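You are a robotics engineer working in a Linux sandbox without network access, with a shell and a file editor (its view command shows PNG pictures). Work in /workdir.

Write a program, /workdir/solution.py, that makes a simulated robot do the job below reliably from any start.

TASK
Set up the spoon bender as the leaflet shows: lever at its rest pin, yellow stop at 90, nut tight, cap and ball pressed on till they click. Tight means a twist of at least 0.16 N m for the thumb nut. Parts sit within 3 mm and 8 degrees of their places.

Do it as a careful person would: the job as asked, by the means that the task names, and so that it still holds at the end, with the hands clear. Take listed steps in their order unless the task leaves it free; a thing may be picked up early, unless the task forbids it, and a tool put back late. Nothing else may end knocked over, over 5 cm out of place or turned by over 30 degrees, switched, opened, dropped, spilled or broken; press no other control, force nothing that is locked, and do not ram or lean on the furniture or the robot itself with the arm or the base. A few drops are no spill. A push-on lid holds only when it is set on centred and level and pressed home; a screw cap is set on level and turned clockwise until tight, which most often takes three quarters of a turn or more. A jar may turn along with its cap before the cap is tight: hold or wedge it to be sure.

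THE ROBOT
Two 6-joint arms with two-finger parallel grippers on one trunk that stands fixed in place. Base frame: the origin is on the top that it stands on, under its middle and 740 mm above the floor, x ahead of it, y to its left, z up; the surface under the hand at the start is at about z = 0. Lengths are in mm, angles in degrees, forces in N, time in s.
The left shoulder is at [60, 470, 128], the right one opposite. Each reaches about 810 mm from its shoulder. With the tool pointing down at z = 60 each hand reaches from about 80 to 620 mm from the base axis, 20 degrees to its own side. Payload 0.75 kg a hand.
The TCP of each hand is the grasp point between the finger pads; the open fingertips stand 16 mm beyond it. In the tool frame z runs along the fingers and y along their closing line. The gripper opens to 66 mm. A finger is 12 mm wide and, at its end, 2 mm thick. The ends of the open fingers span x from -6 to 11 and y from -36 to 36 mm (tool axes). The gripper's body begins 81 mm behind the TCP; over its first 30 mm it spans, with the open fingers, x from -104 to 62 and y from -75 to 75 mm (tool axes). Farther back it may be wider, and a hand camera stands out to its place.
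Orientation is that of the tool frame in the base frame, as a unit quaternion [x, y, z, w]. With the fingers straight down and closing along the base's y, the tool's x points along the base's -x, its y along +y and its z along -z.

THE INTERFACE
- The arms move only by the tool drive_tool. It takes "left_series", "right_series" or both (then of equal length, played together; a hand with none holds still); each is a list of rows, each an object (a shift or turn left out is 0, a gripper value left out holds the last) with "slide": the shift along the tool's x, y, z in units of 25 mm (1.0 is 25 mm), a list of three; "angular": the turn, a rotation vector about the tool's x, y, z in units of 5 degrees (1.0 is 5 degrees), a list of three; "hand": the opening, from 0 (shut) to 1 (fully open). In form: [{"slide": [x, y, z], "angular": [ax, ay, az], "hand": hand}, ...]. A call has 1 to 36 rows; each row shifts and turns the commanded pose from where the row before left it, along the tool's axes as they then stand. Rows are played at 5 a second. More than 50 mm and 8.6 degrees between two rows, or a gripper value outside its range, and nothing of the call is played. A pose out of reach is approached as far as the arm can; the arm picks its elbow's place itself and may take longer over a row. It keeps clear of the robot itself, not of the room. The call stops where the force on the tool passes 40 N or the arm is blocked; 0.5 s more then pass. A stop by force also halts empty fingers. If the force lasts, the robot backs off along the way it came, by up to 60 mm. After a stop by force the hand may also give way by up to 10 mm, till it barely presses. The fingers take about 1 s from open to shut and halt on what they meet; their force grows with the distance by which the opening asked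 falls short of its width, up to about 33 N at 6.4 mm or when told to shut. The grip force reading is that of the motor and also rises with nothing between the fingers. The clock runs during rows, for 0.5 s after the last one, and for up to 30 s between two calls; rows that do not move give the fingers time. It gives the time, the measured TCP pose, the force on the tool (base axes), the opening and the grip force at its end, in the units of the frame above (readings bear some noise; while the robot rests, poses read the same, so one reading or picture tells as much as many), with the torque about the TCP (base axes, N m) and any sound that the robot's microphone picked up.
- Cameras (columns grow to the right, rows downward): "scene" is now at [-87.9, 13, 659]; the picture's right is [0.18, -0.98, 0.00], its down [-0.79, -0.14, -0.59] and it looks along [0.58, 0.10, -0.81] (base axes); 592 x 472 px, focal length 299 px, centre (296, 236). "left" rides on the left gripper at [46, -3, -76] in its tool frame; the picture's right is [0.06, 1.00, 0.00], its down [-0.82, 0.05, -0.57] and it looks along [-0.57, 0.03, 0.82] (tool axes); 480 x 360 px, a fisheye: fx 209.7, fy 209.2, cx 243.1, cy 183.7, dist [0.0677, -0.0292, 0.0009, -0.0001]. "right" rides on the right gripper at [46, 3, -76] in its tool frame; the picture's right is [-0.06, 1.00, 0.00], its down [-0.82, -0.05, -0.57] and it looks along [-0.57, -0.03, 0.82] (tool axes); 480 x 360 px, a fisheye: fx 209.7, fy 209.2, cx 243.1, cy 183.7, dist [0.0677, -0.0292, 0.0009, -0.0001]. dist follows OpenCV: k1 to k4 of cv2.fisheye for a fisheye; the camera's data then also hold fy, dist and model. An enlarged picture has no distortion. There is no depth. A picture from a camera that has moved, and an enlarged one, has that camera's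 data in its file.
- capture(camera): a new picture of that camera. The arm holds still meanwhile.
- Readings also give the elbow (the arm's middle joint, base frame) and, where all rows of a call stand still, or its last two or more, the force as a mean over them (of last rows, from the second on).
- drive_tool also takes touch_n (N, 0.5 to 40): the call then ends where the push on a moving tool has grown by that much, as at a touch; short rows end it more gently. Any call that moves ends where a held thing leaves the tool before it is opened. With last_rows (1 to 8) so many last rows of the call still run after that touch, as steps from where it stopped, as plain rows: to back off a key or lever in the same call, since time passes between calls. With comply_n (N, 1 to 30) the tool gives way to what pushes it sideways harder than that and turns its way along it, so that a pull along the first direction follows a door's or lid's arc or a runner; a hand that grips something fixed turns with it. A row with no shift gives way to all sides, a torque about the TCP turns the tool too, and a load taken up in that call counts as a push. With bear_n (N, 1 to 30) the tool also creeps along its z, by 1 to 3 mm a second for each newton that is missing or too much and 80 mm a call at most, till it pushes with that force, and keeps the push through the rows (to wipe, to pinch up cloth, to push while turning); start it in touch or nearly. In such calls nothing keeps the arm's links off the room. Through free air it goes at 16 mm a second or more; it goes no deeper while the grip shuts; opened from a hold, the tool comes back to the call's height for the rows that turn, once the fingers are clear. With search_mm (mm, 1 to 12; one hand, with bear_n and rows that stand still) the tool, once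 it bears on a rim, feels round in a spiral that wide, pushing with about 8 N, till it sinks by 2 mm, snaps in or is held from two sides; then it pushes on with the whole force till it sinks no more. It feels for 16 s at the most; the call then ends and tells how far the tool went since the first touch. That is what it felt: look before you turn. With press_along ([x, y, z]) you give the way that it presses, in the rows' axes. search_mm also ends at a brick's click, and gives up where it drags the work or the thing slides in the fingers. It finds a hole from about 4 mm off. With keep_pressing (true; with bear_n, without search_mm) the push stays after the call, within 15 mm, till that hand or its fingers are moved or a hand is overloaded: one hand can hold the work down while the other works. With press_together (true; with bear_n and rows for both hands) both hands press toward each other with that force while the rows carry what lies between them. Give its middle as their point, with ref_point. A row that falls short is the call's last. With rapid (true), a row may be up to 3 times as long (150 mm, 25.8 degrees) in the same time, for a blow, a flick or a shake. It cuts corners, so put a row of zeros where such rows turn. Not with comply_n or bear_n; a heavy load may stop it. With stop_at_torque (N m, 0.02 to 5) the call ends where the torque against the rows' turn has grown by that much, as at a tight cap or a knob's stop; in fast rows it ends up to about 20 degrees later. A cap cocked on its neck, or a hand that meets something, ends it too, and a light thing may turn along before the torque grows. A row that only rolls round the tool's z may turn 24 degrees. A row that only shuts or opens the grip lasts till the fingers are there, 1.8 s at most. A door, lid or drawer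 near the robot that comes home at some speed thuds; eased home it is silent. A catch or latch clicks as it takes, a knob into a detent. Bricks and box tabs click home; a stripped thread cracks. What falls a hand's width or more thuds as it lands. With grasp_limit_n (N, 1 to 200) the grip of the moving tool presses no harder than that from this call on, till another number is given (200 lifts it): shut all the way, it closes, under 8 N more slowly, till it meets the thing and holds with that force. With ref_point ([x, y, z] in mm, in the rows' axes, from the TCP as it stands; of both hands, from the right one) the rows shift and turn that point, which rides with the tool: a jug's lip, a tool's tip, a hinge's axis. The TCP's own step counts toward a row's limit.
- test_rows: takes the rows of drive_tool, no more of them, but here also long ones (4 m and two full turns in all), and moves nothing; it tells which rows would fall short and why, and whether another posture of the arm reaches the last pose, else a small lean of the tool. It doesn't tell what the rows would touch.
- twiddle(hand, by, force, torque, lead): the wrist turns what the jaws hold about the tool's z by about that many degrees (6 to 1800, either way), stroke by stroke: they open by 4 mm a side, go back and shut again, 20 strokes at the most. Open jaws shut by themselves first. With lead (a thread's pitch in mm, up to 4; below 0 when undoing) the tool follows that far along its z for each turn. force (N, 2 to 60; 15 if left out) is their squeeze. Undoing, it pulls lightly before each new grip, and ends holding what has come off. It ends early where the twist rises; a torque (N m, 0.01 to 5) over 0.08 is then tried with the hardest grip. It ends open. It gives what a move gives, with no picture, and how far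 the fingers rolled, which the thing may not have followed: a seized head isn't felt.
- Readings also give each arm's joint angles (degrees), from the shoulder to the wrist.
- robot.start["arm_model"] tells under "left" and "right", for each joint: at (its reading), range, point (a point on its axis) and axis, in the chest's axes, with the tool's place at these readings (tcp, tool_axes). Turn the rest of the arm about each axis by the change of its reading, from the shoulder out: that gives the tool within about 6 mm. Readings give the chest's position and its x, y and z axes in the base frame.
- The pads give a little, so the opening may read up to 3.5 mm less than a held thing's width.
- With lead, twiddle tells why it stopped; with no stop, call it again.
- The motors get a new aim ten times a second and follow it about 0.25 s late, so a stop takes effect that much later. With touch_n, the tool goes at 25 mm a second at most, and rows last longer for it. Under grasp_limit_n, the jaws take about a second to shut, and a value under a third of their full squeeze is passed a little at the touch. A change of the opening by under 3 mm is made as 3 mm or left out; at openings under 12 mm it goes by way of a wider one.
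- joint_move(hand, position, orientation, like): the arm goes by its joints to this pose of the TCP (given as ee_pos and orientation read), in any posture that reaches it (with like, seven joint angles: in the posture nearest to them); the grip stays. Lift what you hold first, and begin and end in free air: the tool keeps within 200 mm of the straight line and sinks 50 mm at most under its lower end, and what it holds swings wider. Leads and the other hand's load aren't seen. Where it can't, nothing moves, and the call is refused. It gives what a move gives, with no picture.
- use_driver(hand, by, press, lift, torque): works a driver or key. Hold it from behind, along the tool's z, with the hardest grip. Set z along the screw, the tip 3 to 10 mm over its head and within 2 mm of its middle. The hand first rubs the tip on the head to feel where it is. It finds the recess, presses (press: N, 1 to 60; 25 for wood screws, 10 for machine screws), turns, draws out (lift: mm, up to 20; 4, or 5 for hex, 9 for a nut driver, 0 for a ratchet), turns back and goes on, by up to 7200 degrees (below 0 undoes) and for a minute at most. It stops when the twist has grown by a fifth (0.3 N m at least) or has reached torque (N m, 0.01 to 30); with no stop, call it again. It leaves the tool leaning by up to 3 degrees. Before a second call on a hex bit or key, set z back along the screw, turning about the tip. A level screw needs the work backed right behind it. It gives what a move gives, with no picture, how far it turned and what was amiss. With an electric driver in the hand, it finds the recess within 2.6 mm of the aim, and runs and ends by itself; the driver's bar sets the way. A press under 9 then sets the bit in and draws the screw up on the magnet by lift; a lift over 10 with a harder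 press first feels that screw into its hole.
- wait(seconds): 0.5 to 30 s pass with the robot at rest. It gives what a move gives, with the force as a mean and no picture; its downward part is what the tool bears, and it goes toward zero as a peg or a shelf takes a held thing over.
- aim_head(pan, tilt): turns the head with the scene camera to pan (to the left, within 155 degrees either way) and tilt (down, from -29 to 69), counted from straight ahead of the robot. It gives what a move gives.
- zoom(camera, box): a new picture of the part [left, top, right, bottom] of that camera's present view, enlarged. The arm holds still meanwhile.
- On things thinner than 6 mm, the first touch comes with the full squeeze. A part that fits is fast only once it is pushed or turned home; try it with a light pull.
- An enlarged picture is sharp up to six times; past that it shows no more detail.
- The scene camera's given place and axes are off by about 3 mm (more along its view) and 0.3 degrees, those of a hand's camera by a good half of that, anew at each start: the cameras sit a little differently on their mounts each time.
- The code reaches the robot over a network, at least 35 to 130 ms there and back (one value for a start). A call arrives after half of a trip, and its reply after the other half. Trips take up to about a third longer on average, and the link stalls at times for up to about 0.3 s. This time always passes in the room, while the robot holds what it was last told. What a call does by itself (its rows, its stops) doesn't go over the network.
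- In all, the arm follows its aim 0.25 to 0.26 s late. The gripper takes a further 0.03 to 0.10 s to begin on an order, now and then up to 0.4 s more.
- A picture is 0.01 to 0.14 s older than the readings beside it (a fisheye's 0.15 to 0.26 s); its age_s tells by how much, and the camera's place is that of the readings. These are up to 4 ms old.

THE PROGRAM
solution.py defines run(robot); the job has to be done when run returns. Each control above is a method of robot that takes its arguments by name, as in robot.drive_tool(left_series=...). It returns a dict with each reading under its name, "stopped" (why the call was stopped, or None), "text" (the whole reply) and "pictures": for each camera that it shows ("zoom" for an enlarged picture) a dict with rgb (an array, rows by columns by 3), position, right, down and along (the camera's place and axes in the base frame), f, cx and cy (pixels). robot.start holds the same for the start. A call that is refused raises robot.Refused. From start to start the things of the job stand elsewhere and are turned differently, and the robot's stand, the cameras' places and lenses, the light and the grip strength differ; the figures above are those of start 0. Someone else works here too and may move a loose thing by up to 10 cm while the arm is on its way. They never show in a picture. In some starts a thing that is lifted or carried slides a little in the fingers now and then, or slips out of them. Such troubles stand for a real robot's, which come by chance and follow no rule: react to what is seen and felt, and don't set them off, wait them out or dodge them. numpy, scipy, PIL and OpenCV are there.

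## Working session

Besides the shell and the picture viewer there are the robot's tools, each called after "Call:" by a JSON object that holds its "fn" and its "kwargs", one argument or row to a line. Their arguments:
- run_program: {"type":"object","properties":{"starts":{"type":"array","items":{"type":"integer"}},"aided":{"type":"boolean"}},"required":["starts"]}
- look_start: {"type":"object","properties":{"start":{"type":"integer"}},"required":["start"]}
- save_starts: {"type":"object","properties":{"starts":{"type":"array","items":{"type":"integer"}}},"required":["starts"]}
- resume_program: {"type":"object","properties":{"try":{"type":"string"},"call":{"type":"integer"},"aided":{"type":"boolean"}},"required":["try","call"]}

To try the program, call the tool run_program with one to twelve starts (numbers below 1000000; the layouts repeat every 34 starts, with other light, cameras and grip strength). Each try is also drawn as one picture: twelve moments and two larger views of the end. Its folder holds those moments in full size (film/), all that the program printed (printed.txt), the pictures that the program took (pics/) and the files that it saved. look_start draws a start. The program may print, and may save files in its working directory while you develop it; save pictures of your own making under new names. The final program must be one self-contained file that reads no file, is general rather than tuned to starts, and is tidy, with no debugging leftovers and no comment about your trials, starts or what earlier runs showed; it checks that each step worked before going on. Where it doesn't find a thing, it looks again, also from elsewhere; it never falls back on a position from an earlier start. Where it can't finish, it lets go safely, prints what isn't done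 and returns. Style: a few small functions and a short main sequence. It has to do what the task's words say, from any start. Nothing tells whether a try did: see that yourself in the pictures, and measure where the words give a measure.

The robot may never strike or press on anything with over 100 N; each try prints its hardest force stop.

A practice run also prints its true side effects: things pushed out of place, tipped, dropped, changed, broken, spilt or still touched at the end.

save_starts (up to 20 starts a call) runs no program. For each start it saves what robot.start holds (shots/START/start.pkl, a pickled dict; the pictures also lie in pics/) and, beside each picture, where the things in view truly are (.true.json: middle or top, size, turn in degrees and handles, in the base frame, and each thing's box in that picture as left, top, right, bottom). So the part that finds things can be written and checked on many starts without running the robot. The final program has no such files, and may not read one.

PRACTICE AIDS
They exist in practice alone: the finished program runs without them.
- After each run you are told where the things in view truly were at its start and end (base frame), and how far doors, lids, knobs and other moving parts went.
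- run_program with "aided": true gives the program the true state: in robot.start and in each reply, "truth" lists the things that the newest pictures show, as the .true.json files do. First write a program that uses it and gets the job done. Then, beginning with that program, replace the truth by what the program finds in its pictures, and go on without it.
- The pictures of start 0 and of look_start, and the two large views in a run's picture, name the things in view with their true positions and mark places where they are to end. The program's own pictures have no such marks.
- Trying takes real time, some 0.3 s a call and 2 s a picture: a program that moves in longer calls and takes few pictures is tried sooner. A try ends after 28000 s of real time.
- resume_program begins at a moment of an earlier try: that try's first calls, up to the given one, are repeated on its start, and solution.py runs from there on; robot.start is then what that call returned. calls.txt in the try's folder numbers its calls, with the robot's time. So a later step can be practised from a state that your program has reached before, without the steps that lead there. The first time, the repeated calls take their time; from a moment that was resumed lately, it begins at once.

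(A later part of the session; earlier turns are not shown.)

View /workdir/runs/002_start1/pics/000_scene.png

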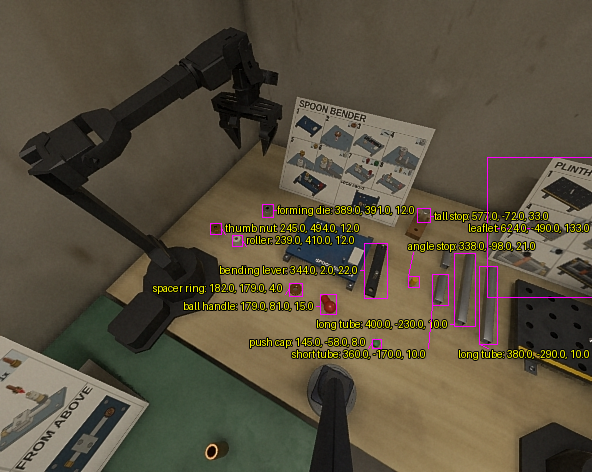

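```bash
cd /workdir; cat > solution.py <<'EOF'
import numpy as np
from PIL import Image
def run(robot):
    boxes=[[280,92,440,230],[285,100,365,165],[350,110,440,175],[278,140,360,205],[340,160,425,228],[275,210,395,305],[200,195,290,265],[280,275,390,355],[390,200,450,300]]
    for i,b in enumerate(boxes):
        r=robot.zoom(camera='scene',box=b)
        print(r['text'])
        p=r['pictures']['zoom']
        print({k:(v if k!='rgb' else v.shape) for k,v in p.items()})
EOF
python3 - <<'EOF'
import json,glob
for s in range(20):
    seen={}
    for c in ['scene','right','left']:
        for t in json.load(open(f'/workdir/shots/{s}/pics/000_{c}.true.json'))['things']:
            seen[(t['name'],tuple(t['centre']))]=t
    print('---',s)
    for k,t in sorted(seen.items()):
        print('  ',t['name'],t['centre'],t['size'],t['yaw'],t['tilt'],{k:v for k,v in t.items() if k not in('name','centre','size','yaw','tilt','box','foot_top_z')})
EOF
```

```text
--- 0
   angle stop [428.0, -110.0, 25.0] [16.0, 16.0, 42.0] -92.0 0 {}
   ball handle [449.0, 191.0, 15.0] [33.0, 33.0, 50.0] 43.0 80 {}
   bending lever [407.0, -8.0, 22.0] [177.0, 30.0, 44.0] 2.0 0 {}
   forming die [191.0, 265.0, 12.0] [36.0, 36.0, 24.0] 99.0 0 {}
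   leaflet [609.0, 150.0, 133.0] [420.0, 193.0, 265.0] -90.0 0 {}
   long tube [380.0, -290.0, 10.0] [224.0, 20.0, 20.0] 0.0 0 {}
   long tube [400.0, -230.0, 10.0] [224.0, 20.0, 20.0] 0.0 0 {}
   push cap [194.0, 10.0, 8.0] [18.0, 18.0, 16.0] -72.0 0 {}
   roller [458.0, 303.0, 12.0] [26.0, 26.0, 24.0] 169.0 0 {}
   short stop rack [453.0, -111.0, 10.0] [44.0, 94.0, 20.0] -92.0 0 {}
   short tube [360.0, -170.0, 10.0] [83.0, 20.0, 20.0] 0.0 0 {}
   short tube [480.0, -170.0, 10.0] [83.0, 20.0, 20.0] 0.0 0 {}
   spacer ring [209.0, 100.0, 4.0] [34.0, 34.0, 8.0] -155.0 0 {}
   tall stop [592.0, -162.0, 29.0] [24.0, 24.0, 58.0] 179.0 0 {}
   thumb nut [384.0, 300.0, 12.0] [32.0, 32.0, 24.0] 30.0 0 {}
--- 1
   angle stop [338.0, -98.0, 21.0] [16.0, 16.0, 42.0] 88.0 0 {}
   ball handle [179.0, 81.0, 15.0] [33.0, 33.0, 50.0] 116.0 80 {}
   bending lever [344.0, 2.0, 22.0] [177.0, 30.0, 44.0] 5.0 0 {}
   clamp bar [370.0, -690.0, 6.0] [25.0, 128.0, 12.0] -90.0 0 {}
   forming die [389.0, 391.0, 12.0] [36.0, 36.0, 24.0] -175.0 0 {}
   leaflet [624.0, -490.0, 133.0] [420.0, 193.0, 265.0] -90.0 0 {}
   locating stop [442.0, -757.0, 29.0] [25.0, 25.0, 50.0] -90.0 0 {}
   locating stop [498.0, -757.0, 29.0] [25.0, 25.0, 50.0] -90.0 0 {}
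   long tube [380.0, -290.0, 10.0] [224.0, 20.0, 20.0] 0.0 0 {}
   long tube [400.0, -230.0, 10.0] [224.0, 20.0, 20.0] 0.0 0 {}
   push cap [145.0, -58.0, 8.0] [18.0, 18.0, 16.0] 172.0 0 {}
   roller [239.0, 410.0, 12.0] [26.0, 26.0, 24.0] 82.0 0 {}
   short tube [360.0, -170.0, 10.0] [83.0, 20.0, 20.0] 0.0 0 {}
   spacer ring [182.0, 179.0, 4.0] [34.0, 34.0, 8.0] 57.0 0 {}
   tall stop [577.0, -72.0, 33.0] [24.0, 24.0, 58.0] -97.0 0 {}
   thumb nut [245.0, 494.0, 12.0] [32.0, 32.0, 24.0] 178.0 0 {}
--- 2
   angle stop [277.0, -161.0, 21.0] [16.0, 16.0, 42.0] -47.0 0 {}
   ball handle [176.0, 16.0, 15.0] [33.0, 33.0, 50.0] 179.0 80 {}
   bending lever [263.0, -54.0, 22.0] [177.0, 30.0, 44.0] 0.0 0 {}
   clamp bar [320.0, -740.0, 6.0] [25.0, 128.0, 12.0] -90.0 0 {}
   forming die [108.0, 138.0, 12.0] [36.0, 36.0, 24.0] -32.0 0 {}
   leaflet [574.0, -540.0, 133.0] [420.0, 193.0, 265.0] -90.0 0 {}
   locating stop [392.0, -807.0, 29.0] [25.0, 25.0, 50.0] -90.0 0 {}
   long tube [330.0, -340.0, 10.0] [224.0, 20.0, 20.0] 0.0 0 {}
   long tube [350.0, -280.0, 10.0] [224.0, 20.0, 20.0] 0.0 0 {}
   push cap [120.0, -46.0, 8.0] [18.0, 18.0, 16.0] 88.0 0 {}
   roller [420.0, 172.0, 12.0] [26.0, 26.0, 24.0] 147.0 0 {}
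   short tube [310.0, -220.0, 10.0] [83.0, 20.0, 20.0] 0.0 0 {}
   short tube [430.0, -220.0, 10.0] [83.0, 20.0, 20.0] 0.0 0 {}
   spacer ring [206.0, 421.0, 4.0] [34.0, 34.0, 8.0] -53.0 0 {}
   tall stop [418.0, -50.0, 29.0] [24.0, 24.0, 58.0] 2.0 0 {}
   thumb nut [219.0, 266.0, 12.0] [32.0, 32.0, 24.0] 36.0 0 {}
--- 3
   angle stop [454.0, -49.0, 21.0] [16.0, 16.0, 42.0] 27.0 0 {}
   ball handle [251.0, -85.0, 15.0] [33.0, 33.0, 50.0] 136.0 80 {}
   bending lever [364.0, 2.0, 22.0] [177.0, 30.0, 44.0] -1.0 0 {}
   clamp bar [370.0, -690.0, 6.0] [25.0, 128.0, 12.0] -90.0 0 {}
   forming die [216.0, 433.0, 12.0] [36.0, 36.0, 24.0] 117.0 0 {}
   leaflet [624.0, -490.0, 133.0] [420.0, 193.0, 265.0] -90.0 0 {}
   locating stop [442.0, -757.0, 29.0] [25.0, 25.0, 50.0] -90.0 0 {}
   locating stop [498.0, -757.0, 29.0] [25.0, 25.0, 50.0] -90.0 0 {}
   long tube [380.0, -290.0, 10.0] [224.0, 20.0, 20.0] 0.0 0 {}
   long tube [400.0, -230.0, 10.0] [224.0, 20.0, 20.0] 0.0 0 {}
   push cap [364.0, -74.0, 8.0] [18.0, 18.0, 16.0] 104.0 0 {}
   roller [447.0, 116.0, 12.0] [26.0, 26.0, 24.0] -93.0 0 {}
   short tube [360.0, -170.0, 10.0] [83.0, 20.0, 20.0] 0.0 0 {}
   spacer ring [445.0, 306.0, 4.0] [34.0, 34.0, 8.0] -50.0 0 {}
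   tall stop [559.0, -155.0, 29.0] [24.0, 24.0, 58.0] 151.0 0 {}
   thumb nut [246.0, 333.0, 12.0] [32.0, 32.0, 24.0] -44.0 0 {}
--- 4
   angle stop [521.0, 55.0, 21.0] [16.0, 16.0, 42.0] -59.0 0 {}
   ball handle [370.0, -60.0, 15.0] [33.0, 33.0, 50.0] -116.0 80 {}
   bending lever [283.0, 52.0, 22.0] [177.0, 30.0, 44.0] -11.0 0 {}
   clamp bar [370.0, -640.0, 6.0] [25.0, 128.0, 12.0] -90.0 0 {}
   forming die [207.0, 194.0, 12.0] [36.0, 36.0, 24.0] 159.0 0 {}
   leaflet [616.0, 330.0, 133.0] [420.0, 193.0, 265.0] -92.0 0 {}
   leaflet [624.0, -440.0, 133.0] [420.0, 193.0, 265.0] -90.0 0 {}
   locating stop [442.0, -763.0, 29.0] [25.0, 25.0, 50.0] -90.0 0 {}
   locating stop [442.0, -707.0, 29.0] [25.0, 25.0, 50.0] -90.0 0 {}
   long tube [380.0, -240.0, 10.0] [224.0, 20.0, 20.0] 0.0 0 {}
   push cap [181.0, -19.0, 8.0] [18.0, 18.0, 16.0] 44.0 0 {}
   roller [353.0, 389.0, 12.0] [26.0, 26.0, 24.0] 21.0 0 {}
   spacer ring [275.0, 429.0, 4.0] [34.0, 34.0, 8.0] 99.0 0 {}
   square stop rack [470.0, -735.0, 12.0] [100.0, 100.0, 24.0] -90.0 0 {}
   tall stop [539.0, -31.0, 29.0] [24.0, 24.0, 58.0] -87.0 0 {}
   thumb nut [474.0, 351.0, 12.0] [32.0, 32.0, 24.0] -135.0 0 {}
--- 5
   angle stop [399.0, -154.0, 21.0] [16.0, 16.0, 42.0] 5.0 0 {}
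   ball handle [605.0, -170.0, 15.0] [33.0, 33.0, 50.0] -6.0 80 {}
   bending lever [254.0, -47.0, 22.0] [177.0, 30.0, 44.0] -3.0 0 {}
   forming die [392.0, 93.0, 12.0] [36.0, 36.0, 24.0] -125.0 0 {}
   leaflet [545.0, 125.0, 133.0] [420.0, 193.0, 265.0] -87.0 0 {}
   long tube [330.0, -340.0, 10.0] [224.0, 20.0, 20.0] 0.0 0 {}
   long tube [350.0, -280.0, 10.0] [224.0, 20.0, 20.0] 0.0 0 {}
   push cap [176.0, -126.0, 8.0] [18.0, 18.0, 16.0] -130.0 0 {}
   roller [118.0, 104.0, 12.0] [26.0, 26.0, 24.0] -69.0 0 {}
   short stop rack [298.0, -130.0, 10.0] [44.0, 94.0, 20.0] -119.0 0 {}
   short tube [310.0, -220.0, 10.0] [83.0, 20.0, 20.0] 0.0 0 {}
   short tube [430.0, -220.0, 10.0] [83.0, 20.0, 20.0] 0.0 0 {}
   spacer ring [261.0, 275.0, 4.0] [34.0, 34.0, 8.0] -107.0 0 {}
   tall stop [320.0, -142.0, 33.0] [24.0, 24.0, 58.0] -119.0 0 {}
   thumb nut [328.0, 314.0, 12.0] [32.0, 32.0, 24.0] -44.0 0 {}
--- 6
   angle stop [346.0, -108.0, 21.0] [16.0, 16.0, 42.0] -143.0 0 {}
   ball handle [411.0, 46.0, 15.0] [33.0, 33.0, 50.0] -100.0 80 {}
   bending lever [321.0, -54.0, 22.0] [177.0, 30.0, 44.0] 4.0 0 {}
   forming die [396.0, 129.0, 12.0] [36.0, 36.0, 24.0] -86.0 0 {}
   leaflet [571.0, 119.0, 133.0] [420.0, 193.0, 265.0] -89.0 0 {}
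   long tube [330.0, -340.0, 10.0] [224.0, 20.0, 20.0] 0.0 0 {}
   long tube [350.0, -280.0, 10.0] [224.0, 20.0, 20.0] 0.0 0 {}
   push cap [100.0, 25.0, 8.0] [18.0, 18.0, 16.0] 17.0 0 {}
   roller [207.0, 327.0, 12.0] [26.0, 26.0, 24.0] 84.0 0 {}
   short stop rack [457.0, -140.0, 10.0] [44.0, 94.0, 20.0] -78.0 0 {}
   short tube [310.0, -220.0, 10.0] [83.0, 20.0, 20.0] 0.0 0 {}
   short tube [430.0, -220.0, 10.0] [83.0, 20.0, 20.0] 0.0 0 {}
   spacer ring [76.0, 336.0, 4.0] [34.0, 34.0, 8.0] -59.0 0 {}
   tall stop [482.0, -135.0, 33.0] [24.0, 24.0, 58.0] -78.0 0 {}
   thumb nut [329.0, 267.0, 12.0] [32.0, 32.0, 24.0] 1.0 0 {}
--- 7
   angle stop [476.0, -42.0, 21.0] [16.0, 16.0, 42.0] -112.0 0 {}
   ball handle [234.0, 111.0, 15.0] [33.0, 33.0, 50.0] -176.0 80 {}
   bending lever [308.0, -52.0, 22.0] [177.0, 30.0, 44.0] -7.0 0 {}
   clamp bar [370.0, -740.0, 6.0] [25.0, 128.0, 12.0] -90.0 0 {}
   forming die [315.0, 390.0, 12.0] [36.0, 36.0, 24.0] 111.0 0 {}
   leaflet [624.0, -540.0, 133.0] [420.0, 193.0, 265.0] -90.0 0 {}
   locating stop [442.0, -807.0, 29.0] [25.0, 25.0, 50.0] -90.0 0 {}
   long tube [380.0, -340.0, 10.0] [224.0, 20.0, 20.0] 0.0 0 {}
   long tube [400.0, -280.0, 10.0] [224.0, 20.0, 20.0] 0.0 0 {}
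   push cap [228.0, -166.0, 8.0] [18.0, 18.0, 16.0] -95.0 0 {}
   roller [476.0, 46.0, 12.0] [26.0, 26.0, 24.0] -10.0 0 {}
   short tube [360.0, -220.0, 10.0] [83.0, 20.0, 20.0] 0.0 0 {}
   short tube [480.0, -220.0, 10.0] [83.0, 20.0, 20.0] 0.0 0 {}
   spacer ring [229.0, 217.0, 4.0] [34.0, 34.0, 8.0] -98.0 0 {}
   tall stop [597.0, -120.0, 29.0] [24.0, 24.0, 58.0] 164.0 0 {}
   thumb nut [469.0, 176.0, 12.0] [32.0, 32.0, 24.0] -105.0 0 {}
--- 8
   angle stop [379.0, -46.0, 8.0] [16.0, 16.0, 42.0] -160.0 90 {}
   ball handle [330.0, -169.0, 15.0] [33.0, 33.0, 50.0] -94.0 80 {}
   bending lever [258.0, -63.0, 22.0] [177.0, 30.0, 44.0] -23.0 0 {}
   clamp bar [320.0, -740.0, 6.0] [25.0, 128.0, 12.0] -90.0 0 {}
   forming die [333.0, 441.0, 12.0] [36.0, 36.0, 24.0] -52.0 0 {}
   leaflet [510.0, 212.0, 133.0] [420.0, 193.0, 265.0] -79.0 0 {}
   leaflet [574.0, -540.0, 133.0] [420.0, 193.0, 265.0] -90.0 0 {}
   long tube [330.0, -340.0, 10.0] [224.0, 20.0, 20.0] 0.0 0 {}
   long tube [350.0, -280.0, 10.0] [224.0, 20.0, 20.0] 0.0 0 {}
   push cap [210.0, -187.0, 8.0] [18.0, 18.0, 16.0] -170.0 0 {}
   roller [85.0, 168.0, 12.0] [26.0, 26.0, 24.0] -121.0 0 {}
   short tube [310.0, -220.0, 10.0] [83.0, 20.0, 20.0] 0.0 0 {}
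   short tube [430.0, -220.0, 10.0] [83.0, 20.0, 20.0] 0.0 0 {}
   spacer ring [141.0, 341.0, 4.0] [34.0, 34.0, 8.0] 127.0 0 {}
   tall stop [507.0, -77.0, 29.0] [24.0, 24.0, 58.0] -133.0 0 {}
   thumb nut [314.0, 341.0, 12.0] [32.0, 32.0, 24.0] 132.0 0 {}
--- 9
   angle stop [344.0, -150.0, 25.0] [16.0, 16.0, 42.0] -81.0 0 {}
   ball handle [154.0, -166.0, 15.0] [33.0, 33.0, 50.0] -140.0 80 {}
   bending lever [330.0, -72.0, 22.0] [177.0, 30.0, 44.0] -5.0 0 {}
   forming die [353.0, 340.0, 12.0] [36.0, 36.0, 24.0] 25.0 0 {}
   leaflet [554.0, 131.0, 133.0] [420.0, 193.0, 265.0] -90.0 0 {}
   long tube [330.0, -340.0, 10.0] [224.0, 20.0, 20.0] 0.0 0 {}
   long tube [350.0, -280.0, 10.0] [224.0, 20.0, 20.0] 0.0 0 {}
   push cap [146.0, -10.0, 8.0] [18.0, 18.0, 16.0] 75.0 0 {}
   roller [287.0, 258.0, 12.0] [26.0, 26.0, 24.0] -83.0 0 {}
   short stop rack [369.0, -146.0, 10.0] [44.0, 94.0, 20.0] -81.0 0 {}
   short tube [310.0, -220.0, 10.0] [83.0, 20.0, 20.0] 0.0 0 {}
   short tube [430.0, -220.0, 10.0] [83.0, 20.0, 20.0] 0.0 0 {}
   spacer ring [212.0, 308.0, 4.0] [34.0, 34.0, 8.0] -16.0 0 {}
   tall stop [520.0, -116.0, 29.0] [24.0, 24.0, 58.0] 162.0 0 {}
   thumb nut [271.0, 333.0, 12.0] [32.0, 32.0, 24.0] -5.0 0 {}
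--- 10
   angle stop [486.0, -48.0, 21.0] [16.0, 16.0, 42.0] 109.0 0 {}
   ball handle [223.0, -124.0, 15.0] [33.0, 33.0, 50.0] 160.0 80 {}
   bending lever [362.0, -25.0, 22.0] [177.0, 30.0, 44.0] 8.0 0 {}
   clamp bar [370.0, -690.0, 6.0] [25.0, 128.0, 12.0] -90.0 0 {}
   forming die [279.0, 489.0, 12.0] [36.0, 36.0, 24.0] 52.0 0 {}
   leaflet [624.0, -490.0, 133.0] [420.0, 193.0, 265.0] -90.0 0 {}
   locating stop [442.0, -757.0, 29.0] [25.0, 25.0, 50.0] -90.0 0 {}
   locating stop [498.0, -757.0, 29.0] [25.0, 25.0, 50.0] -90.0 0 {}
   long tube [380.0, -290.0, 10.0] [224.0, 20.0, 20.0] 0.0 0 {}
   long tube [400.0, -230.0, 10.0] [224.0, 20.0, 20.0] 0.0 0 {}
   push cap [110.0, 27.0, 8.0] [18.0, 18.0, 16.0] -8.0 0 {}
   roller [398.0, 344.0, 12.0] [26.0, 26.0, 24.0] 20.0 0 {}
   short tube [360.0, -170.0, 10.0] [83.0, 20.0, 20.0] 0.0 0 {}
   spacer ring [169.0, 178.0, 4.0] [34.0, 34.0, 8.0] -3.0 0 {}
   tall stop [532.0, -75.0, 29.0] [24.0, 24.0, 58.0] 111.0 0 {}
   thumb nut [320.0, 426.0, 12.0] [32.0, 32.0, 24.0] 67.0 0 {}
--- 11
   angle stop [352.0, -137.0, 25.0] [16.0, 16.0, 42.0] -106.0 0 {}
   ball handle [167.0, -34.0, 15.0] [33.0, 33.0, 50.0] 2.0 80 {}
   bending lever [355.0, -44.0, 22.0] [177.0, 30.0, 44.0] -2.0 0 {}
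   forming die [401.0, 337.0, 12.0] [36.0, 36.0, 24.0] -166.0 0 {}
   leaflet [559.0, 100.0, 133.0] [420.0, 193.0, 265.0] -90.0 0 {}
   long tube [330.0, -340.0, 10.0] [224.0, 20.0, 20.0] 0.0 0 {}
   long tube [350.0, -280.0, 10.0] [224.0, 20.0, 20.0] 0.0 0 {}
   push cap [232.0, -172.0, 8.0] [18.0, 18.0, 16.0] 5.0 0 {}
   roller [170.0, 301.0, 12.0] [26.0, 26.0, 24.0] -116.0 0 {}
   short stop rack [376.0, -144.0, 10.0] [44.0, 94.0, 20.0] -106.0 0 {}
   short tube [310.0, -220.0, 10.0] [83.0, 20.0, 20.0] 0.0 0 {}
   short tube [430.0, -220.0, 10.0] [83.0, 20.0, 20.0] 0.0 0 {}
   spacer ring [248.0, 285.0, 4.0] [34.0, 34.0, 8.0] -93.0 0 {}
   tall stop [400.0, -150.0, 33.0] [24.0, 24.0, 58.0] -106.0 0 {}
   thumb nut [371.0, 245.0, 12.0] [32.0, 32.0, 24.0] 165.0 0 {}
--- 12
   angle stop [433.0, -144.0, 25.0] [16.0, 16.0, 42.0] -88.0 0 {}
   ball handle [578.0, -140.0, 15.0] [33.0, 33.0, 50.0] 68.0 80 {}
   bending lever [303.0, -123.0, 22.0] [177.0, 30.0, 44.0] 176.0 0 {}
   forming die [464.0, 108.0, 12.0] [36.0, 36.0, 24.0] -71.0 0 {}
   leaflet [624.0, 112.0, 133.0] [420.0, 193.0, 265.0] -91.0 0 {}
   long tube [380.0, -340.0, 10.0] [224.0, 20.0, 20.0] 0.0 0 {}
   long tube [400.0, -280.0, 10.0] [224.0, 20.0, 20.0] 0.0 0 {}
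   push cap [185.0, -109.0, 8.0] [18.0, 18.0, 16.0] 68.0 0 {}
   roller [442.0, 270.0, 12.0] [26.0, 26.0, 24.0] 129.0 0 {}
   short stop rack [458.0, -143.0, 10.0] [44.0, 94.0, 20.0] -88.0 0 {}
   short tube [360.0, -220.0, 10.0] [83.0, 20.0, 20.0] 0.0 0 {}
   short tube [480.0, -220.0, 10.0] [83.0, 20.0, 20.0] 0.0 0 {}
   spacer ring [188.0, 165.0, 4.0] [34.0, 34.0, 8.0] -137.0 0 {}
   tall stop [483.0, -142.0, 33.0] [24.0, 24.0, 58.0] -88.0 0 {}
   thumb nut [382.0, 302.0, 12.0] [32.0, 32.0, 24.0] 15.0 0 {}
--- 13
   angle stop [273.0, -158.0, 21.0] [16.0, 16.0, 42.0] 87.0 0 {}
   ball handle [393.0, 38.0, 15.0] [33.0, 33.0, 50.0] 101.0 80 {}
   bending lever [216.0, -94.0, 22.0] [177.0, 30.0, 44.0] 2.0 0 {}
   forming die [328.0, 411.0, 12.0] [36.0, 36.0, 24.0] -30.0 0 {}
   leaflet [562.0, 59.0, 133.0] [420.0, 193.0, 265.0] -90.0 0 {}
   long tube [330.0, -340.0, 10.0] [224.0, 20.0, 20.0] 0.0 0 {}
   long tube [350.0, -280.0, 10.0] [224.0, 20.0, 20.0] 0.0 0 {}
   push cap [327.0, -171.0, 8.0] [18.0, 18.0, 16.0] 40.0 0 {}
   roller [393.0, 138.0, 12.0] [26.0, 26.0, 24.0] -16.0 0 {}
   short stop rack [410.0, -140.0, 10.0] [44.0, 94.0, 20.0] -90.0 0 {}
   short tube [310.0, -220.0, 10.0] [83.0, 20.0, 20.0] 0.0 0 {}
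   short tube [430.0, -220.0, 10.0] [83.0, 20.0, 20.0] 0.0 0 {}
   spacer ring [332.0, 277.0, 4.0] [34.0, 34.0, 8.0] 141.0 0 {}
   tall stop [508.0, -188.0, 29.0] [24.0, 24.0, 58.0] -13.0 0 {}
   thumb nut [431.0, 352.0, 12.0] [32.0, 32.0, 24.0] 78.0 0 {}
--- 14
   angle stop [359.0, -73.0, 21.0] [16.0, 16.0, 42.0] 71.0 0 {}
   ball handle [141.0, 46.0, 15.0] [33.0, 33.0, 50.0] -29.0 80 {}
   bending lever [363.0, 0.0, 22.0] [177.0, 30.0, 44.0] -3.0 0 {}
   clamp bar [370.0, -690.0, 6.0] [25.0, 128.0, 12.0] -90.0 0 {}
   forming die [245.0, 190.0, 12.0] [36.0, 36.0, 24.0] -82.0 0 {}
   leaflet [624.0, -490.0, 133.0] [420.0, 193.0, 265.0] -90.0 0 {}
   locating stop [442.0, -757.0, 29.0] [25.0, 25.0, 50.0] -90.0 0 {}
   locating stop [498.0, -757.0, 29.0] [25.0, 25.0, 50.0] -90.0 0 {}
   long tube [380.0, -290.0, 10.0] [224.0, 20.0, 20.0] 0.0 0 {}
   long tube [400.0, -231.0, 10.0] [224.0, 20.0, 20.0] 0.0 0 {}
   push cap [189.0, -59.0, 8.0] [18.0, 18.0, 16.0] 107.0 0 {}
   roller [286.0, -60.0, 12.0] [26.0, 26.0, 24.0] 109.0 0 {}
   short tube [477.0, -194.0, 10.0] [83.0, 20.0, 20.0] -24.0 0 {}
   spacer ring [271.0, 393.0, 4.0] [34.0, 34.0, 8.0] -150.0 0 {}
   tall stop [509.0, -149.0, 12.0] [24.0, 24.0, 58.0] 9.0 90 {}
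   thumb nut [395.0, 347.0, 12.0] [32.0, 32.0, 24.0] -88.0 0 {}
--- 15
   angle stop [326.0, -155.0, 21.0] [16.0, 16.0, 42.0] 138.0 0 {}
   ball handle [165.0, 106.0, 15.0] [33.0, 33.0, 50.0] 119.0 80 {}
   bending lever [286.0, -53.0, 22.0] [177.0, 30.0, 44.0] 2.0 0 {}
   forming die [377.0, 286.0, 12.0] [36.0, 36.0, 24.0] -13.0 0 {}
   leaflet [559.0, 100.0, 133.0] [420.0, 193.0, 265.0] -90.0 0 {}
   long tube [330.0, -340.0, 10.0] [224.0, 20.0, 20.0] 0.0 0 {}
   long tube [350.0, -280.0, 10.0] [224.0, 20.0, 20.0] 0.0 0 {}
   push cap [212.0, -97.0, 8.0] [18.0, 18.0, 16.0] -74.0 0 {}
   roller [245.0, 357.0, 12.0] [26.0, 26.0, 24.0] -31.0 0 {}
   short stop rack [410.0, -140.0, 10.0] [44.0, 94.0, 20.0] -90.0 0 {}
   short tube [310.0, -220.0, 10.0] [83.0, 20.0, 20.0] 0.0 0 {}
   short tube [430.0, -220.0, 10.0] [83.0, 20.0, 20.0] 0.0 0 {}
   spacer ring [400.0, 112.0, 4.0] [34.0, 34.0, 8.0] 50.0 0 {}
   tall stop [526.0, -157.0, 29.0] [24.0, 24.0, 58.0] 85.0 0 {}
   thumb nut [353.0, 384.0, 12.0] [32.0, 32.0, 24.0] 129.0 0 {}
--- 16
   angle stop [387.0, -183.0, 21.0] [16.0, 16.0, 42.0] -51.0 0 {}
   ball handle [226.0, 131.0, 15.0] [33.0, 33.0, 50.0] -131.0 80 {}
   bending lever [396.0, -81.0, 22.0] [177.0, 30.0, 44.0] -4.0 0 {}
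   clamp bar [370.0, -740.0, 6.0] [25.0, 128.0, 12.0] -90.0 0 {}
   forming die [361.0, 288.0, 12.0] [36.0, 36.0, 24.0] -127.0 0 {}
   leaflet [624.0, -540.0, 133.0] [420.0, 193.0, 265.0] -90.0 0 {}
   locating stop [442.0, -807.0, 29.0] [25.0, 25.0, 50.0] -90.0 0 {}
   long tube [380.0, -340.0, 10.0] [224.0, 20.0, 20.0] 0.0 0 {}
   long tube [400.0, -280.0, 10.0] [224.0, 20.0, 20.0] 0.0 0 {}
   push cap [260.0, -168.0, 8.0] [18.0, 18.0, 16.0] 147.0 0 {}
   roller [124.0, 282.0, 12.0] [26.0, 26.0, 24.0] 56.0 0 {}
   short tube [360.0, -220.0, 10.0] [83.0, 20.0, 20.0] 0.0 0 {}
   short tube [480.0, -220.0, 10.0] [83.0, 20.0, 20.0] 0.0 0 {}
   spacer ring [199.0, 17.0, 4.0] [34.0, 34.0, 8.0] -110.0 0 {}
   tall stop [643.0, -145.0, 29.0] [24.0, 24.0, 58.0] -3.0 0 {}
   thumb nut [325.0, 398.0, 12.0] [32.0, 32.0, 24.0] -141.0 0 {}
--- 17
   angle stop [338.0, -72.0, 21.0] [16.0, 16.0, 42.0] -102.0 0 {}
   ball handle [180.0, -25.0, 15.0] [33.0, 33.0, 50.0] 11.0 80 {}
   bending lever [344.0, -6.0, 22.0] [177.0, 30.0, 44.0] 8.0 0 {}
   clamp bar [370.0, -690.0, 6.0] [25.0, 128.0, 12.0] -90.0 0 {}
   forming die [446.0, 446.0, 12.0] [36.0, 36.0, 24.0] 79.0 0 {}
   leaflet [624.0, -490.0, 133.0] [420.0, 193.0, 265.0] -90.0 0 {}
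   locating stop [442.0, -757.0, 29.0] [25.0, 25.0, 50.0] -90.0 0 {}
   locating stop [498.0, -757.0, 29.0] [25.0, 25.0, 50.0] -90.0 0 {}
   long tube [380.0, -290.0, 10.0] [224.0, 20.0, 20.0] 0.0 0 {}
   long tube [400.0, -230.0, 10.0] [224.0, 20.0, 20.0] 0.0 0 {}
   push cap [303.0, -121.0, 8.0] [18.0, 18.0, 16.0] -36.0 0 {}
   roller [215.0, 122.0, 12.0] [26.0, 26.0, 24.0] -67.0 0 {}
   short tube [360.0, -170.0, 10.0] [83.0, 20.0, 20.0] 0.0 0 {}
   spacer ring [402.0, 310.0, 4.0] [34.0, 34.0, 8.0] 92.0 0 {}
   tall stop [477.0, -32.0, 29.0] [24.0, 24.0, 58.0] 63.0 0 {}
   thumb nut [248.0, 382.0, 12.0] [32.0, 32.0, 24.0] -66.0 0 {}
--- 18
   angle stop [297.0, -67.0, 21.0] [16.0, 16.0, 42.0] 105.0 0 {}
   ball handle [407.0, 194.0, 15.0] [33.0, 33.0, 50.0] -51.0 80 {}
   bending lever [266.0, 49.0, 22.0] [177.0, 30.0, 44.0] -6.0 0 {}
   clamp bar [320.0, -640.0, 6.0] [25.0, 128.0, 12.0] -90.0 0 {}
   forming die [151.0, 291.0, 12.0] [36.0, 36.0, 24.0] 75.0 0 {}
   leaflet [574.0, -440.0, 133.0] [420.0, 193.0, 265.0] -90.0 0 {}
   locating stop [392.0, -763.0, 29.0] [25.0, 25.0, 50.0] -90.0 0 {}
   locating stop [392.0, -707.0, 29.0] [25.0, 25.0, 50.0] -90.0 0 {}
   locating stop [448.0, -707.0, 29.0] [25.0, 25.0, 50.0] -90.0 0 {}
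   long tube [330.0, -240.0, 10.0] [224.0, 20.0, 20.0] 0.0 0 {}
   push cap [285.0, -26.0, 8.0] [18.0, 18.0, 16.0] 12.0 0 {}
   roller [306.0, 364.0, 12.0] [26.0, 26.0, 24.0] 63.0 0 {}
   spacer ring [247.0, 392.0, 4.0] [34.0, 34.0, 8.0] -110.0 0 {}
   square stop rack [420.0, -735.0, 12.0] [100.0, 100.0, 24.0] -90.0 0 {}
   tall stop [398.0, 26.0, 29.0] [24.0, 24.0, 58.0] -120.0 0 {}
   thumb nut [384.0, 419.0, 12.0] [32.0, 32.0, 24.0] 24.0 0 {}
--- 19
   angle stop [321.0, -121.0, 21.0] [16.0, 16.0, 42.0] 69.0 0 {}
   ball handle [410.0, 65.0, 15.0] [33.0, 33.0, 50.0] 67.0 80 {}
   bending lever [306.0, -65.0, 22.0] [177.0, 30.0, 44.0] 0.0 0 {}
   forming die [377.0, 292.0, 12.0] [36.0, 36.0, 24.0] -41.0 0 {}
   leaflet [560.0, 112.0, 133.0] [420.0, 193.0, 265.0] -90.0 0 {}
   long tube [330.0, -340.0, 10.0] [224.0, 20.0, 20.0] 0.0 0 {}
   long tube [350.0, -280.0, 10.0] [224.0, 20.0, 20.0] 0.0 0 {}
   push cap [276.0, -124.0, 8.0] [18.0, 18.0, 16.0] 36.0 0 {}
   roller [427.0, -58.0, 12.0] [26.0, 26.0, 24.0] -10.0 0 {}
   short stop rack [410.0, -140.0, 10.0] [44.0, 94.0, 20.0] -90.0 0 {}
   short tube [310.0, -220.0, 10.0] [83.0, 20.0, 20.0] 0.0 0 {}
   short tube [430.0, -220.0, 10.0] [83.0, 20.0, 20.0] 0.0 0 {}
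   spacer ring [105.0, 11.0, 4.0] [34.0, 34.0, 8.0] 168.0 0 {}
   tall stop [551.0, -146.0, 29.0] [24.0, 24.0, 58.0] -23.0 0 {}
   thumb nut [202.0, 279.0, 12.0] [32.0, 32.0, 24.0] 48.0 0 {}
```

Call:
{"fn": "run_program", "kwargs": {
  "starts": [1]
}}

```text
start 1: the program ran to its end; ended at 1 s after 9 calls; force stops 0; side effects: none; picture: runs/003_start1/film.png
truly, at the start (base frame, mm): spacer ring middle [182.0, 179.0, 4.0], turned 57.0 degrees; bending lever middle [344.0, 2.0, 22.0], turned 5.0 degrees; forming die middle [389.0, 391.0, 12.0], turned -175.0 degrees; roller middle [239.0, 410.0, 12.0], turned 82.0 degrees; tall stop middle [577.0, -72.0, 33.0], turned -97.0 degrees; angle stop middle [338.0, -98.0, 21.0], turned 88.0 degrees; thumb nut middle [245.0, 494.0, 12.0], turned 178.0 degrees; push cap middle [145.0, -58.0, 8.0], turned 172.0 degrees; ball handle middle [179.0, 81.0, 15.0], turned 116.0 degrees; leaflet middle [624.0, -490.0, 133.0], turned -90.0 degrees; long tube middle [380.0, -290.0, 10.0], turned 0.0 degrees; clamp bar middle [370.0, -690.0, 6.0], turned -90.0 degrees; long tube middle [400.0, -230.0, 10.0], turned 0.0 degrees; locating stop middle [442.0, -757.0, 29.0], turned -90.0 degrees; locating stop middle [498.0, -757.0, 29.0], turned -90.0 degrees; short tube middle [360.0, -170.0, 10.0], turned 0.0 degrees
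truly, at the end (base frame, mm): spacer ring middle [182.0, 179.0, 4.0], turned 57.0 degrees; bending lever middle [344.0, 2.0, 22.0], turned 5.0 degrees; forming die middle [389.0, 391.0, 12.0], turned -175.0 degrees; roller middle [239.0, 410.0, 12.0], turned 82.0 degrees; tall stop middle [577.0, -72.0, 33.0], turned -97.0 degrees; angle stop middle [338.0, -98.0, 21.0], turned 88.0 degrees; thumb nut middle [245.0, 494.0, 12.0], turned 178.0 degrees; push cap middle [145.0, -58.0, 8.0], turned 172.0 degrees; ball handle middle [179.0, 81.0, 15.0], turned 116.0 degrees; leaflet middle [624.0, -490.0, 133.0], turned -90.0 degrees; long tube middle [380.0, -290.0, 10.0], turned 0.0 degrees; clamp bar middle [370.0, -690.0, 6.0], turned -90.0 degrees; long tube middle [400.0, -230.0, 10.0], turned 0.0 degrees; locating stop middle [442.0, -757.0, 29.0], turned -90.0 degrees; locating stop middle [498.0, -757.0, 29.0], turned -90.0 degrees; short tube middle [360.0, -170.0, 10.0], turned 0.0 degrees
43,  0.2749, -0.7993]), 'f': 896.6, 'cx': 77.1, 'cy': 492.5, 'age_s': 0.08, 'rgb': (472, 592, 3)}
7.26 times; it has an f, cx and cy of its own
{'position': array([-94.2,  33.9, 660.1]), 'right': array([ 0.4575, -0.8892,  0.    ]), 'down': array([-0.7108, -0.3657, -0.6009]), 'along': array([ 0.5343,  0.2749, -0.7993]), 'f': 1903.5, 'cx': 85.4, 'cy': 987.6, 'age_s': 0.103, 'rgb': (472, 592, 3)}
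6.58 times; it has an f, cx and cy of its own
{'position': array([-94.2,  33.9, 660.1]), 'right': array([ 0.4575, -0.8892,  0.    ]), 'down': array([-0.7108, -0.3657, -0.6009]), 'along': array([ 0.5343,  0.2749, -0.7993]), 'f': 1724.2, 'cx': -355.2, 'cy': 851.0, 'age_s': 0.092, 'rgb': (472, 592, 3)}
7.22 times; it has an f, cx and cy of its own
{'position': array([-94.2,  33.9, 660.1]), 'right': array([ 0.4575, -0.8892,  0.    ]), 'down': array([-0.7108, -0.3657, -0.6009]), 'along': array([ 0.5343,  0.2749, -0.7993]), 'f': 1892.5, 'cx': 130.0, 'cy': 694.4, 'age_s': 0.082, 'rgb': (472, 592, 3)}
6.94 times; it has an f, cx and cy of its own
{'position': array([-94.2,  33.9, 660.1]), 'right': array([ 0.4575, -0.8892,  0.    ]), 'down': array([-0.7108, -0.3657, -0.6009]), 'along': array([ 0.5343,  0.2749, -0.7993]), 'f': 1819.5, 'cx': -304.4, 'cy': 527.5, 'age_s': 0.095, 'rgb': (472, 592, 3)}
4.93 times; it has an f, cx and cy of its own
{'position': array([-94.2,  33.9, 660.1]), 'right': array([ 0.4575, -0.8892,  0.    ]), 'down': array([-0.7108, -0.3657, -0.6009]), 'along': array([ 0.5343,  0.2749, -0.7993]), 'f': 1293.2, 'cx': 103.6, 'cy': 129.9, 'age_s': 0.085, 'rgb': (472, 592, 3)}
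6.58 times; it has an f, cx and cy of its own
{'position': array([-94.2,  33.9, 660.1]), 'right': array([ 0.4575, -0.8892,  0.    ]), 'down': array([-0.7108, -0.3657, -0.6009]), 'along': array([ 0.5343,  0.2749, -0.7993]), 'f': 1724.2, 'cx': 631.5, 'cy': 275.5, 'age_s': 0.108, 'rgb': (472, 592, 3)}
5.38 times; it has an f, cx and cy of its own
{'position': array([-94.2,  33.9, 660.1]), 'right': array([ 0.4575, -0.8892,  0.    ]), 'down': array([-0.7108, -0.3657, -0.6009]), 'along': array([ 0.5343,  0.2749, -0.7993]), 'f': 1410.7, 'cx': 86.1, 'cy': -189.2, 'age_s': 0.087, 'rgb': (472, 592, 3)}
4.72 times; it has an f, cx and cy of its own
{'position': array([-94.2,  33.9, 660.1]), 'right': array([ 0.4575, -0.8892,  0.    ]), 'down': array([-0.7108, -0.3657, -0.6009]), 'along': array([ 0.5343,  0.2749, -0.7993]), 'f': 1237.3, 'cx': -289.3, 'cy': 169.9, 'age_s': 0.087, 'rgb': (472, 592, 3)}
```

```bash
cd /workdir; ls -R runs/003_start1 | head -60; cat runs/003_start1/calls.txt; head -20 runs/003_start1/printed.txt
```

```text
runs/003_start1:
calls.txt
film
film.png
pics
printed.txt
solution.py

runs/003_start1/film:
00_0s.png
01_0s.png
02_0s.png
03_0s.png
04_0s.png
05_0s.png
06_1s.png
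07_1s.png
08_1s.png
09_1s.png
10_1s.png
11_1s.png

runs/003_start1/pics:
000_left.json
000_left.png
000_right.json
000_right.png
000_scene.json
000_scene.png
001_zoom.json
001_zoom.png
002_zoom.json
002_zoom.png
003_zoom.json
003_zoom.png
004_zoom.json
004_zoom.png
005_zoom.json
005_zoom.png
006_zoom.json
006_zoom.png
007_zoom.json
007_zoom.png
008_zoom.json
008_zoom.png
009_zoom.json
009_zoom.png
1 0.1 s zoom
2 0.2 s zoom
3 0.2 s zoom
4 0.3 s zoom
5 0.4 s zoom
6 0.5 s zoom
7 0.6 s zoom
8 0.7 s zoom
9 0.8 s zoom
3.42 times; it has an f, cx and cy of its own
{'position': array([-94.2,  33.9, 660.1]), 'right': array([ 0.4575, -0.8892,  0.    ]), 'down': array([-0.7108, -0.3657, -0.6009]), 'along': array([ 0.5343,  0.2749, -0.7993]), 'f': 896.6, 'cx': 77.1, 'cy': 492.5, 'age_s': 0.08, 'rgb': (472, 592, 3)}
7.26 times; it has an f, cx and cy of its own
{'position': array([-94.2,  33.9, 660.1]), 'right': array([ 0.4575, -0.8892,  0.    ]), 'down': array([-0.7108, -0.3657, -0.6009]), 'along': array([ 0.5343,  0.2749, -0.7993]), 'f': 1903.5, 'cx': 85.4, 'cy': 987.6, 'age_s': 0.103, 'rgb': (472, 592, 3)}
6.58 times; it has an f, cx and cy of its own
{'position': array([-94.2,  33.9, 660.1]), 'right': array([ 0.4575, -0.8892,  0.    ]), 'down': array([-0.7108, -0.3657, -0.6009]), 'along': array([ 0.5343,  0.2749, -0.7993]), 'f': 1724.2, 'cx': -355.2, 'cy': 851.0, 'age_s': 0.092, 'rgb': (472, 592, 3)}
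7.22 times; it has an f, cx and cy of its own
{'position': array([-94.2,  33.9, 660.1]), 'right': array([ 0.4575, -0.8892,  0.    ]), 'down': array([-0.7108, -0.3657, -0.6009]), 'along': array([ 0.5343,  0.2749, -0.7993]), 'f': 1892.5, 'cx': 130.0, 'cy': 694.4, 'age_s': 0.082, 'rgb': (472, 592, 3)}
6.94 times; it has an f, cx and cy of its own
{'position': array([-94.2,  33.9, 660.1]), 'right': array([ 0.4575, -0.8892,  0.    ]), 'down': array([-0.7108, -0.3657, -0.6009]), 'along': array([ 0.5343,  0.2749, -0.7993]), 'f': 1819.5, 'cx': -304.4, 'cy': 527.5, 'age_s': 0.095, 'rgb': (472, 592, 3)}
4.93 times; it has an f, cx and cy of its own
{'position': array([-94.2,  33.9, 660.1]), 'right': array([ 0.4575, -0.8892,  0.    ]), 'down': array([-0.7108, -0.3657, -0.6009]), 'along': array([ 0.5343,  0.2749, -0.7993]), 'f': 1293.2, 'cx': 103.6, 'cy': 129.9, 'age_s': 0.085, 'rgb': (472, 592, 3)}
6.58 times; it has an f, cx and cy of its own
{'position': array([-94.2,  33.9, 660.1]), 'right': array([ 0.4575, -0.8892,  0.    ]), 'down': array([-0.7108, -0.3657, -0.6009]), 'along': array([ 0.5343,  0.2749, -0.7993]), 'f': 1724.2, 'cx': 631.5, 'cy': 275.5, 'age_s': 0.108, 'rgb': (472, 592, 3)}
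5.38 times; it has an f, cx and cy of its own
{'position': array([-94.2,  33.9, 660.1]), 'right': array([ 0.4575, -0.8892,  0.    ]), 'down': array([-0.7108, -0.3657, -0.6009]), 'along': array([ 0.5343,  0.2749, -0.7993]), 'f': 1410.7, 'cx': 86.1, 'cy': -189.2, 'age_s': 0.087, 'rgb': (472, 592, 3)}
4.72 times; it has an f, cx and cy of its own
{'position': array([-94.2,  33.9, 660.1]), 'right': array([ 0.4575, -0.8892,  0.    ]), 'down': array([-0.7108, -0.3657, -0.6009]), 'along': array([ 0.5343,  0.2749, -0.7993]), 'f': 1237.3, 'cx': -289.3, 'cy': 169.9, 'age_s': 0.087, 'rgb': (472, 592, 3)}
```

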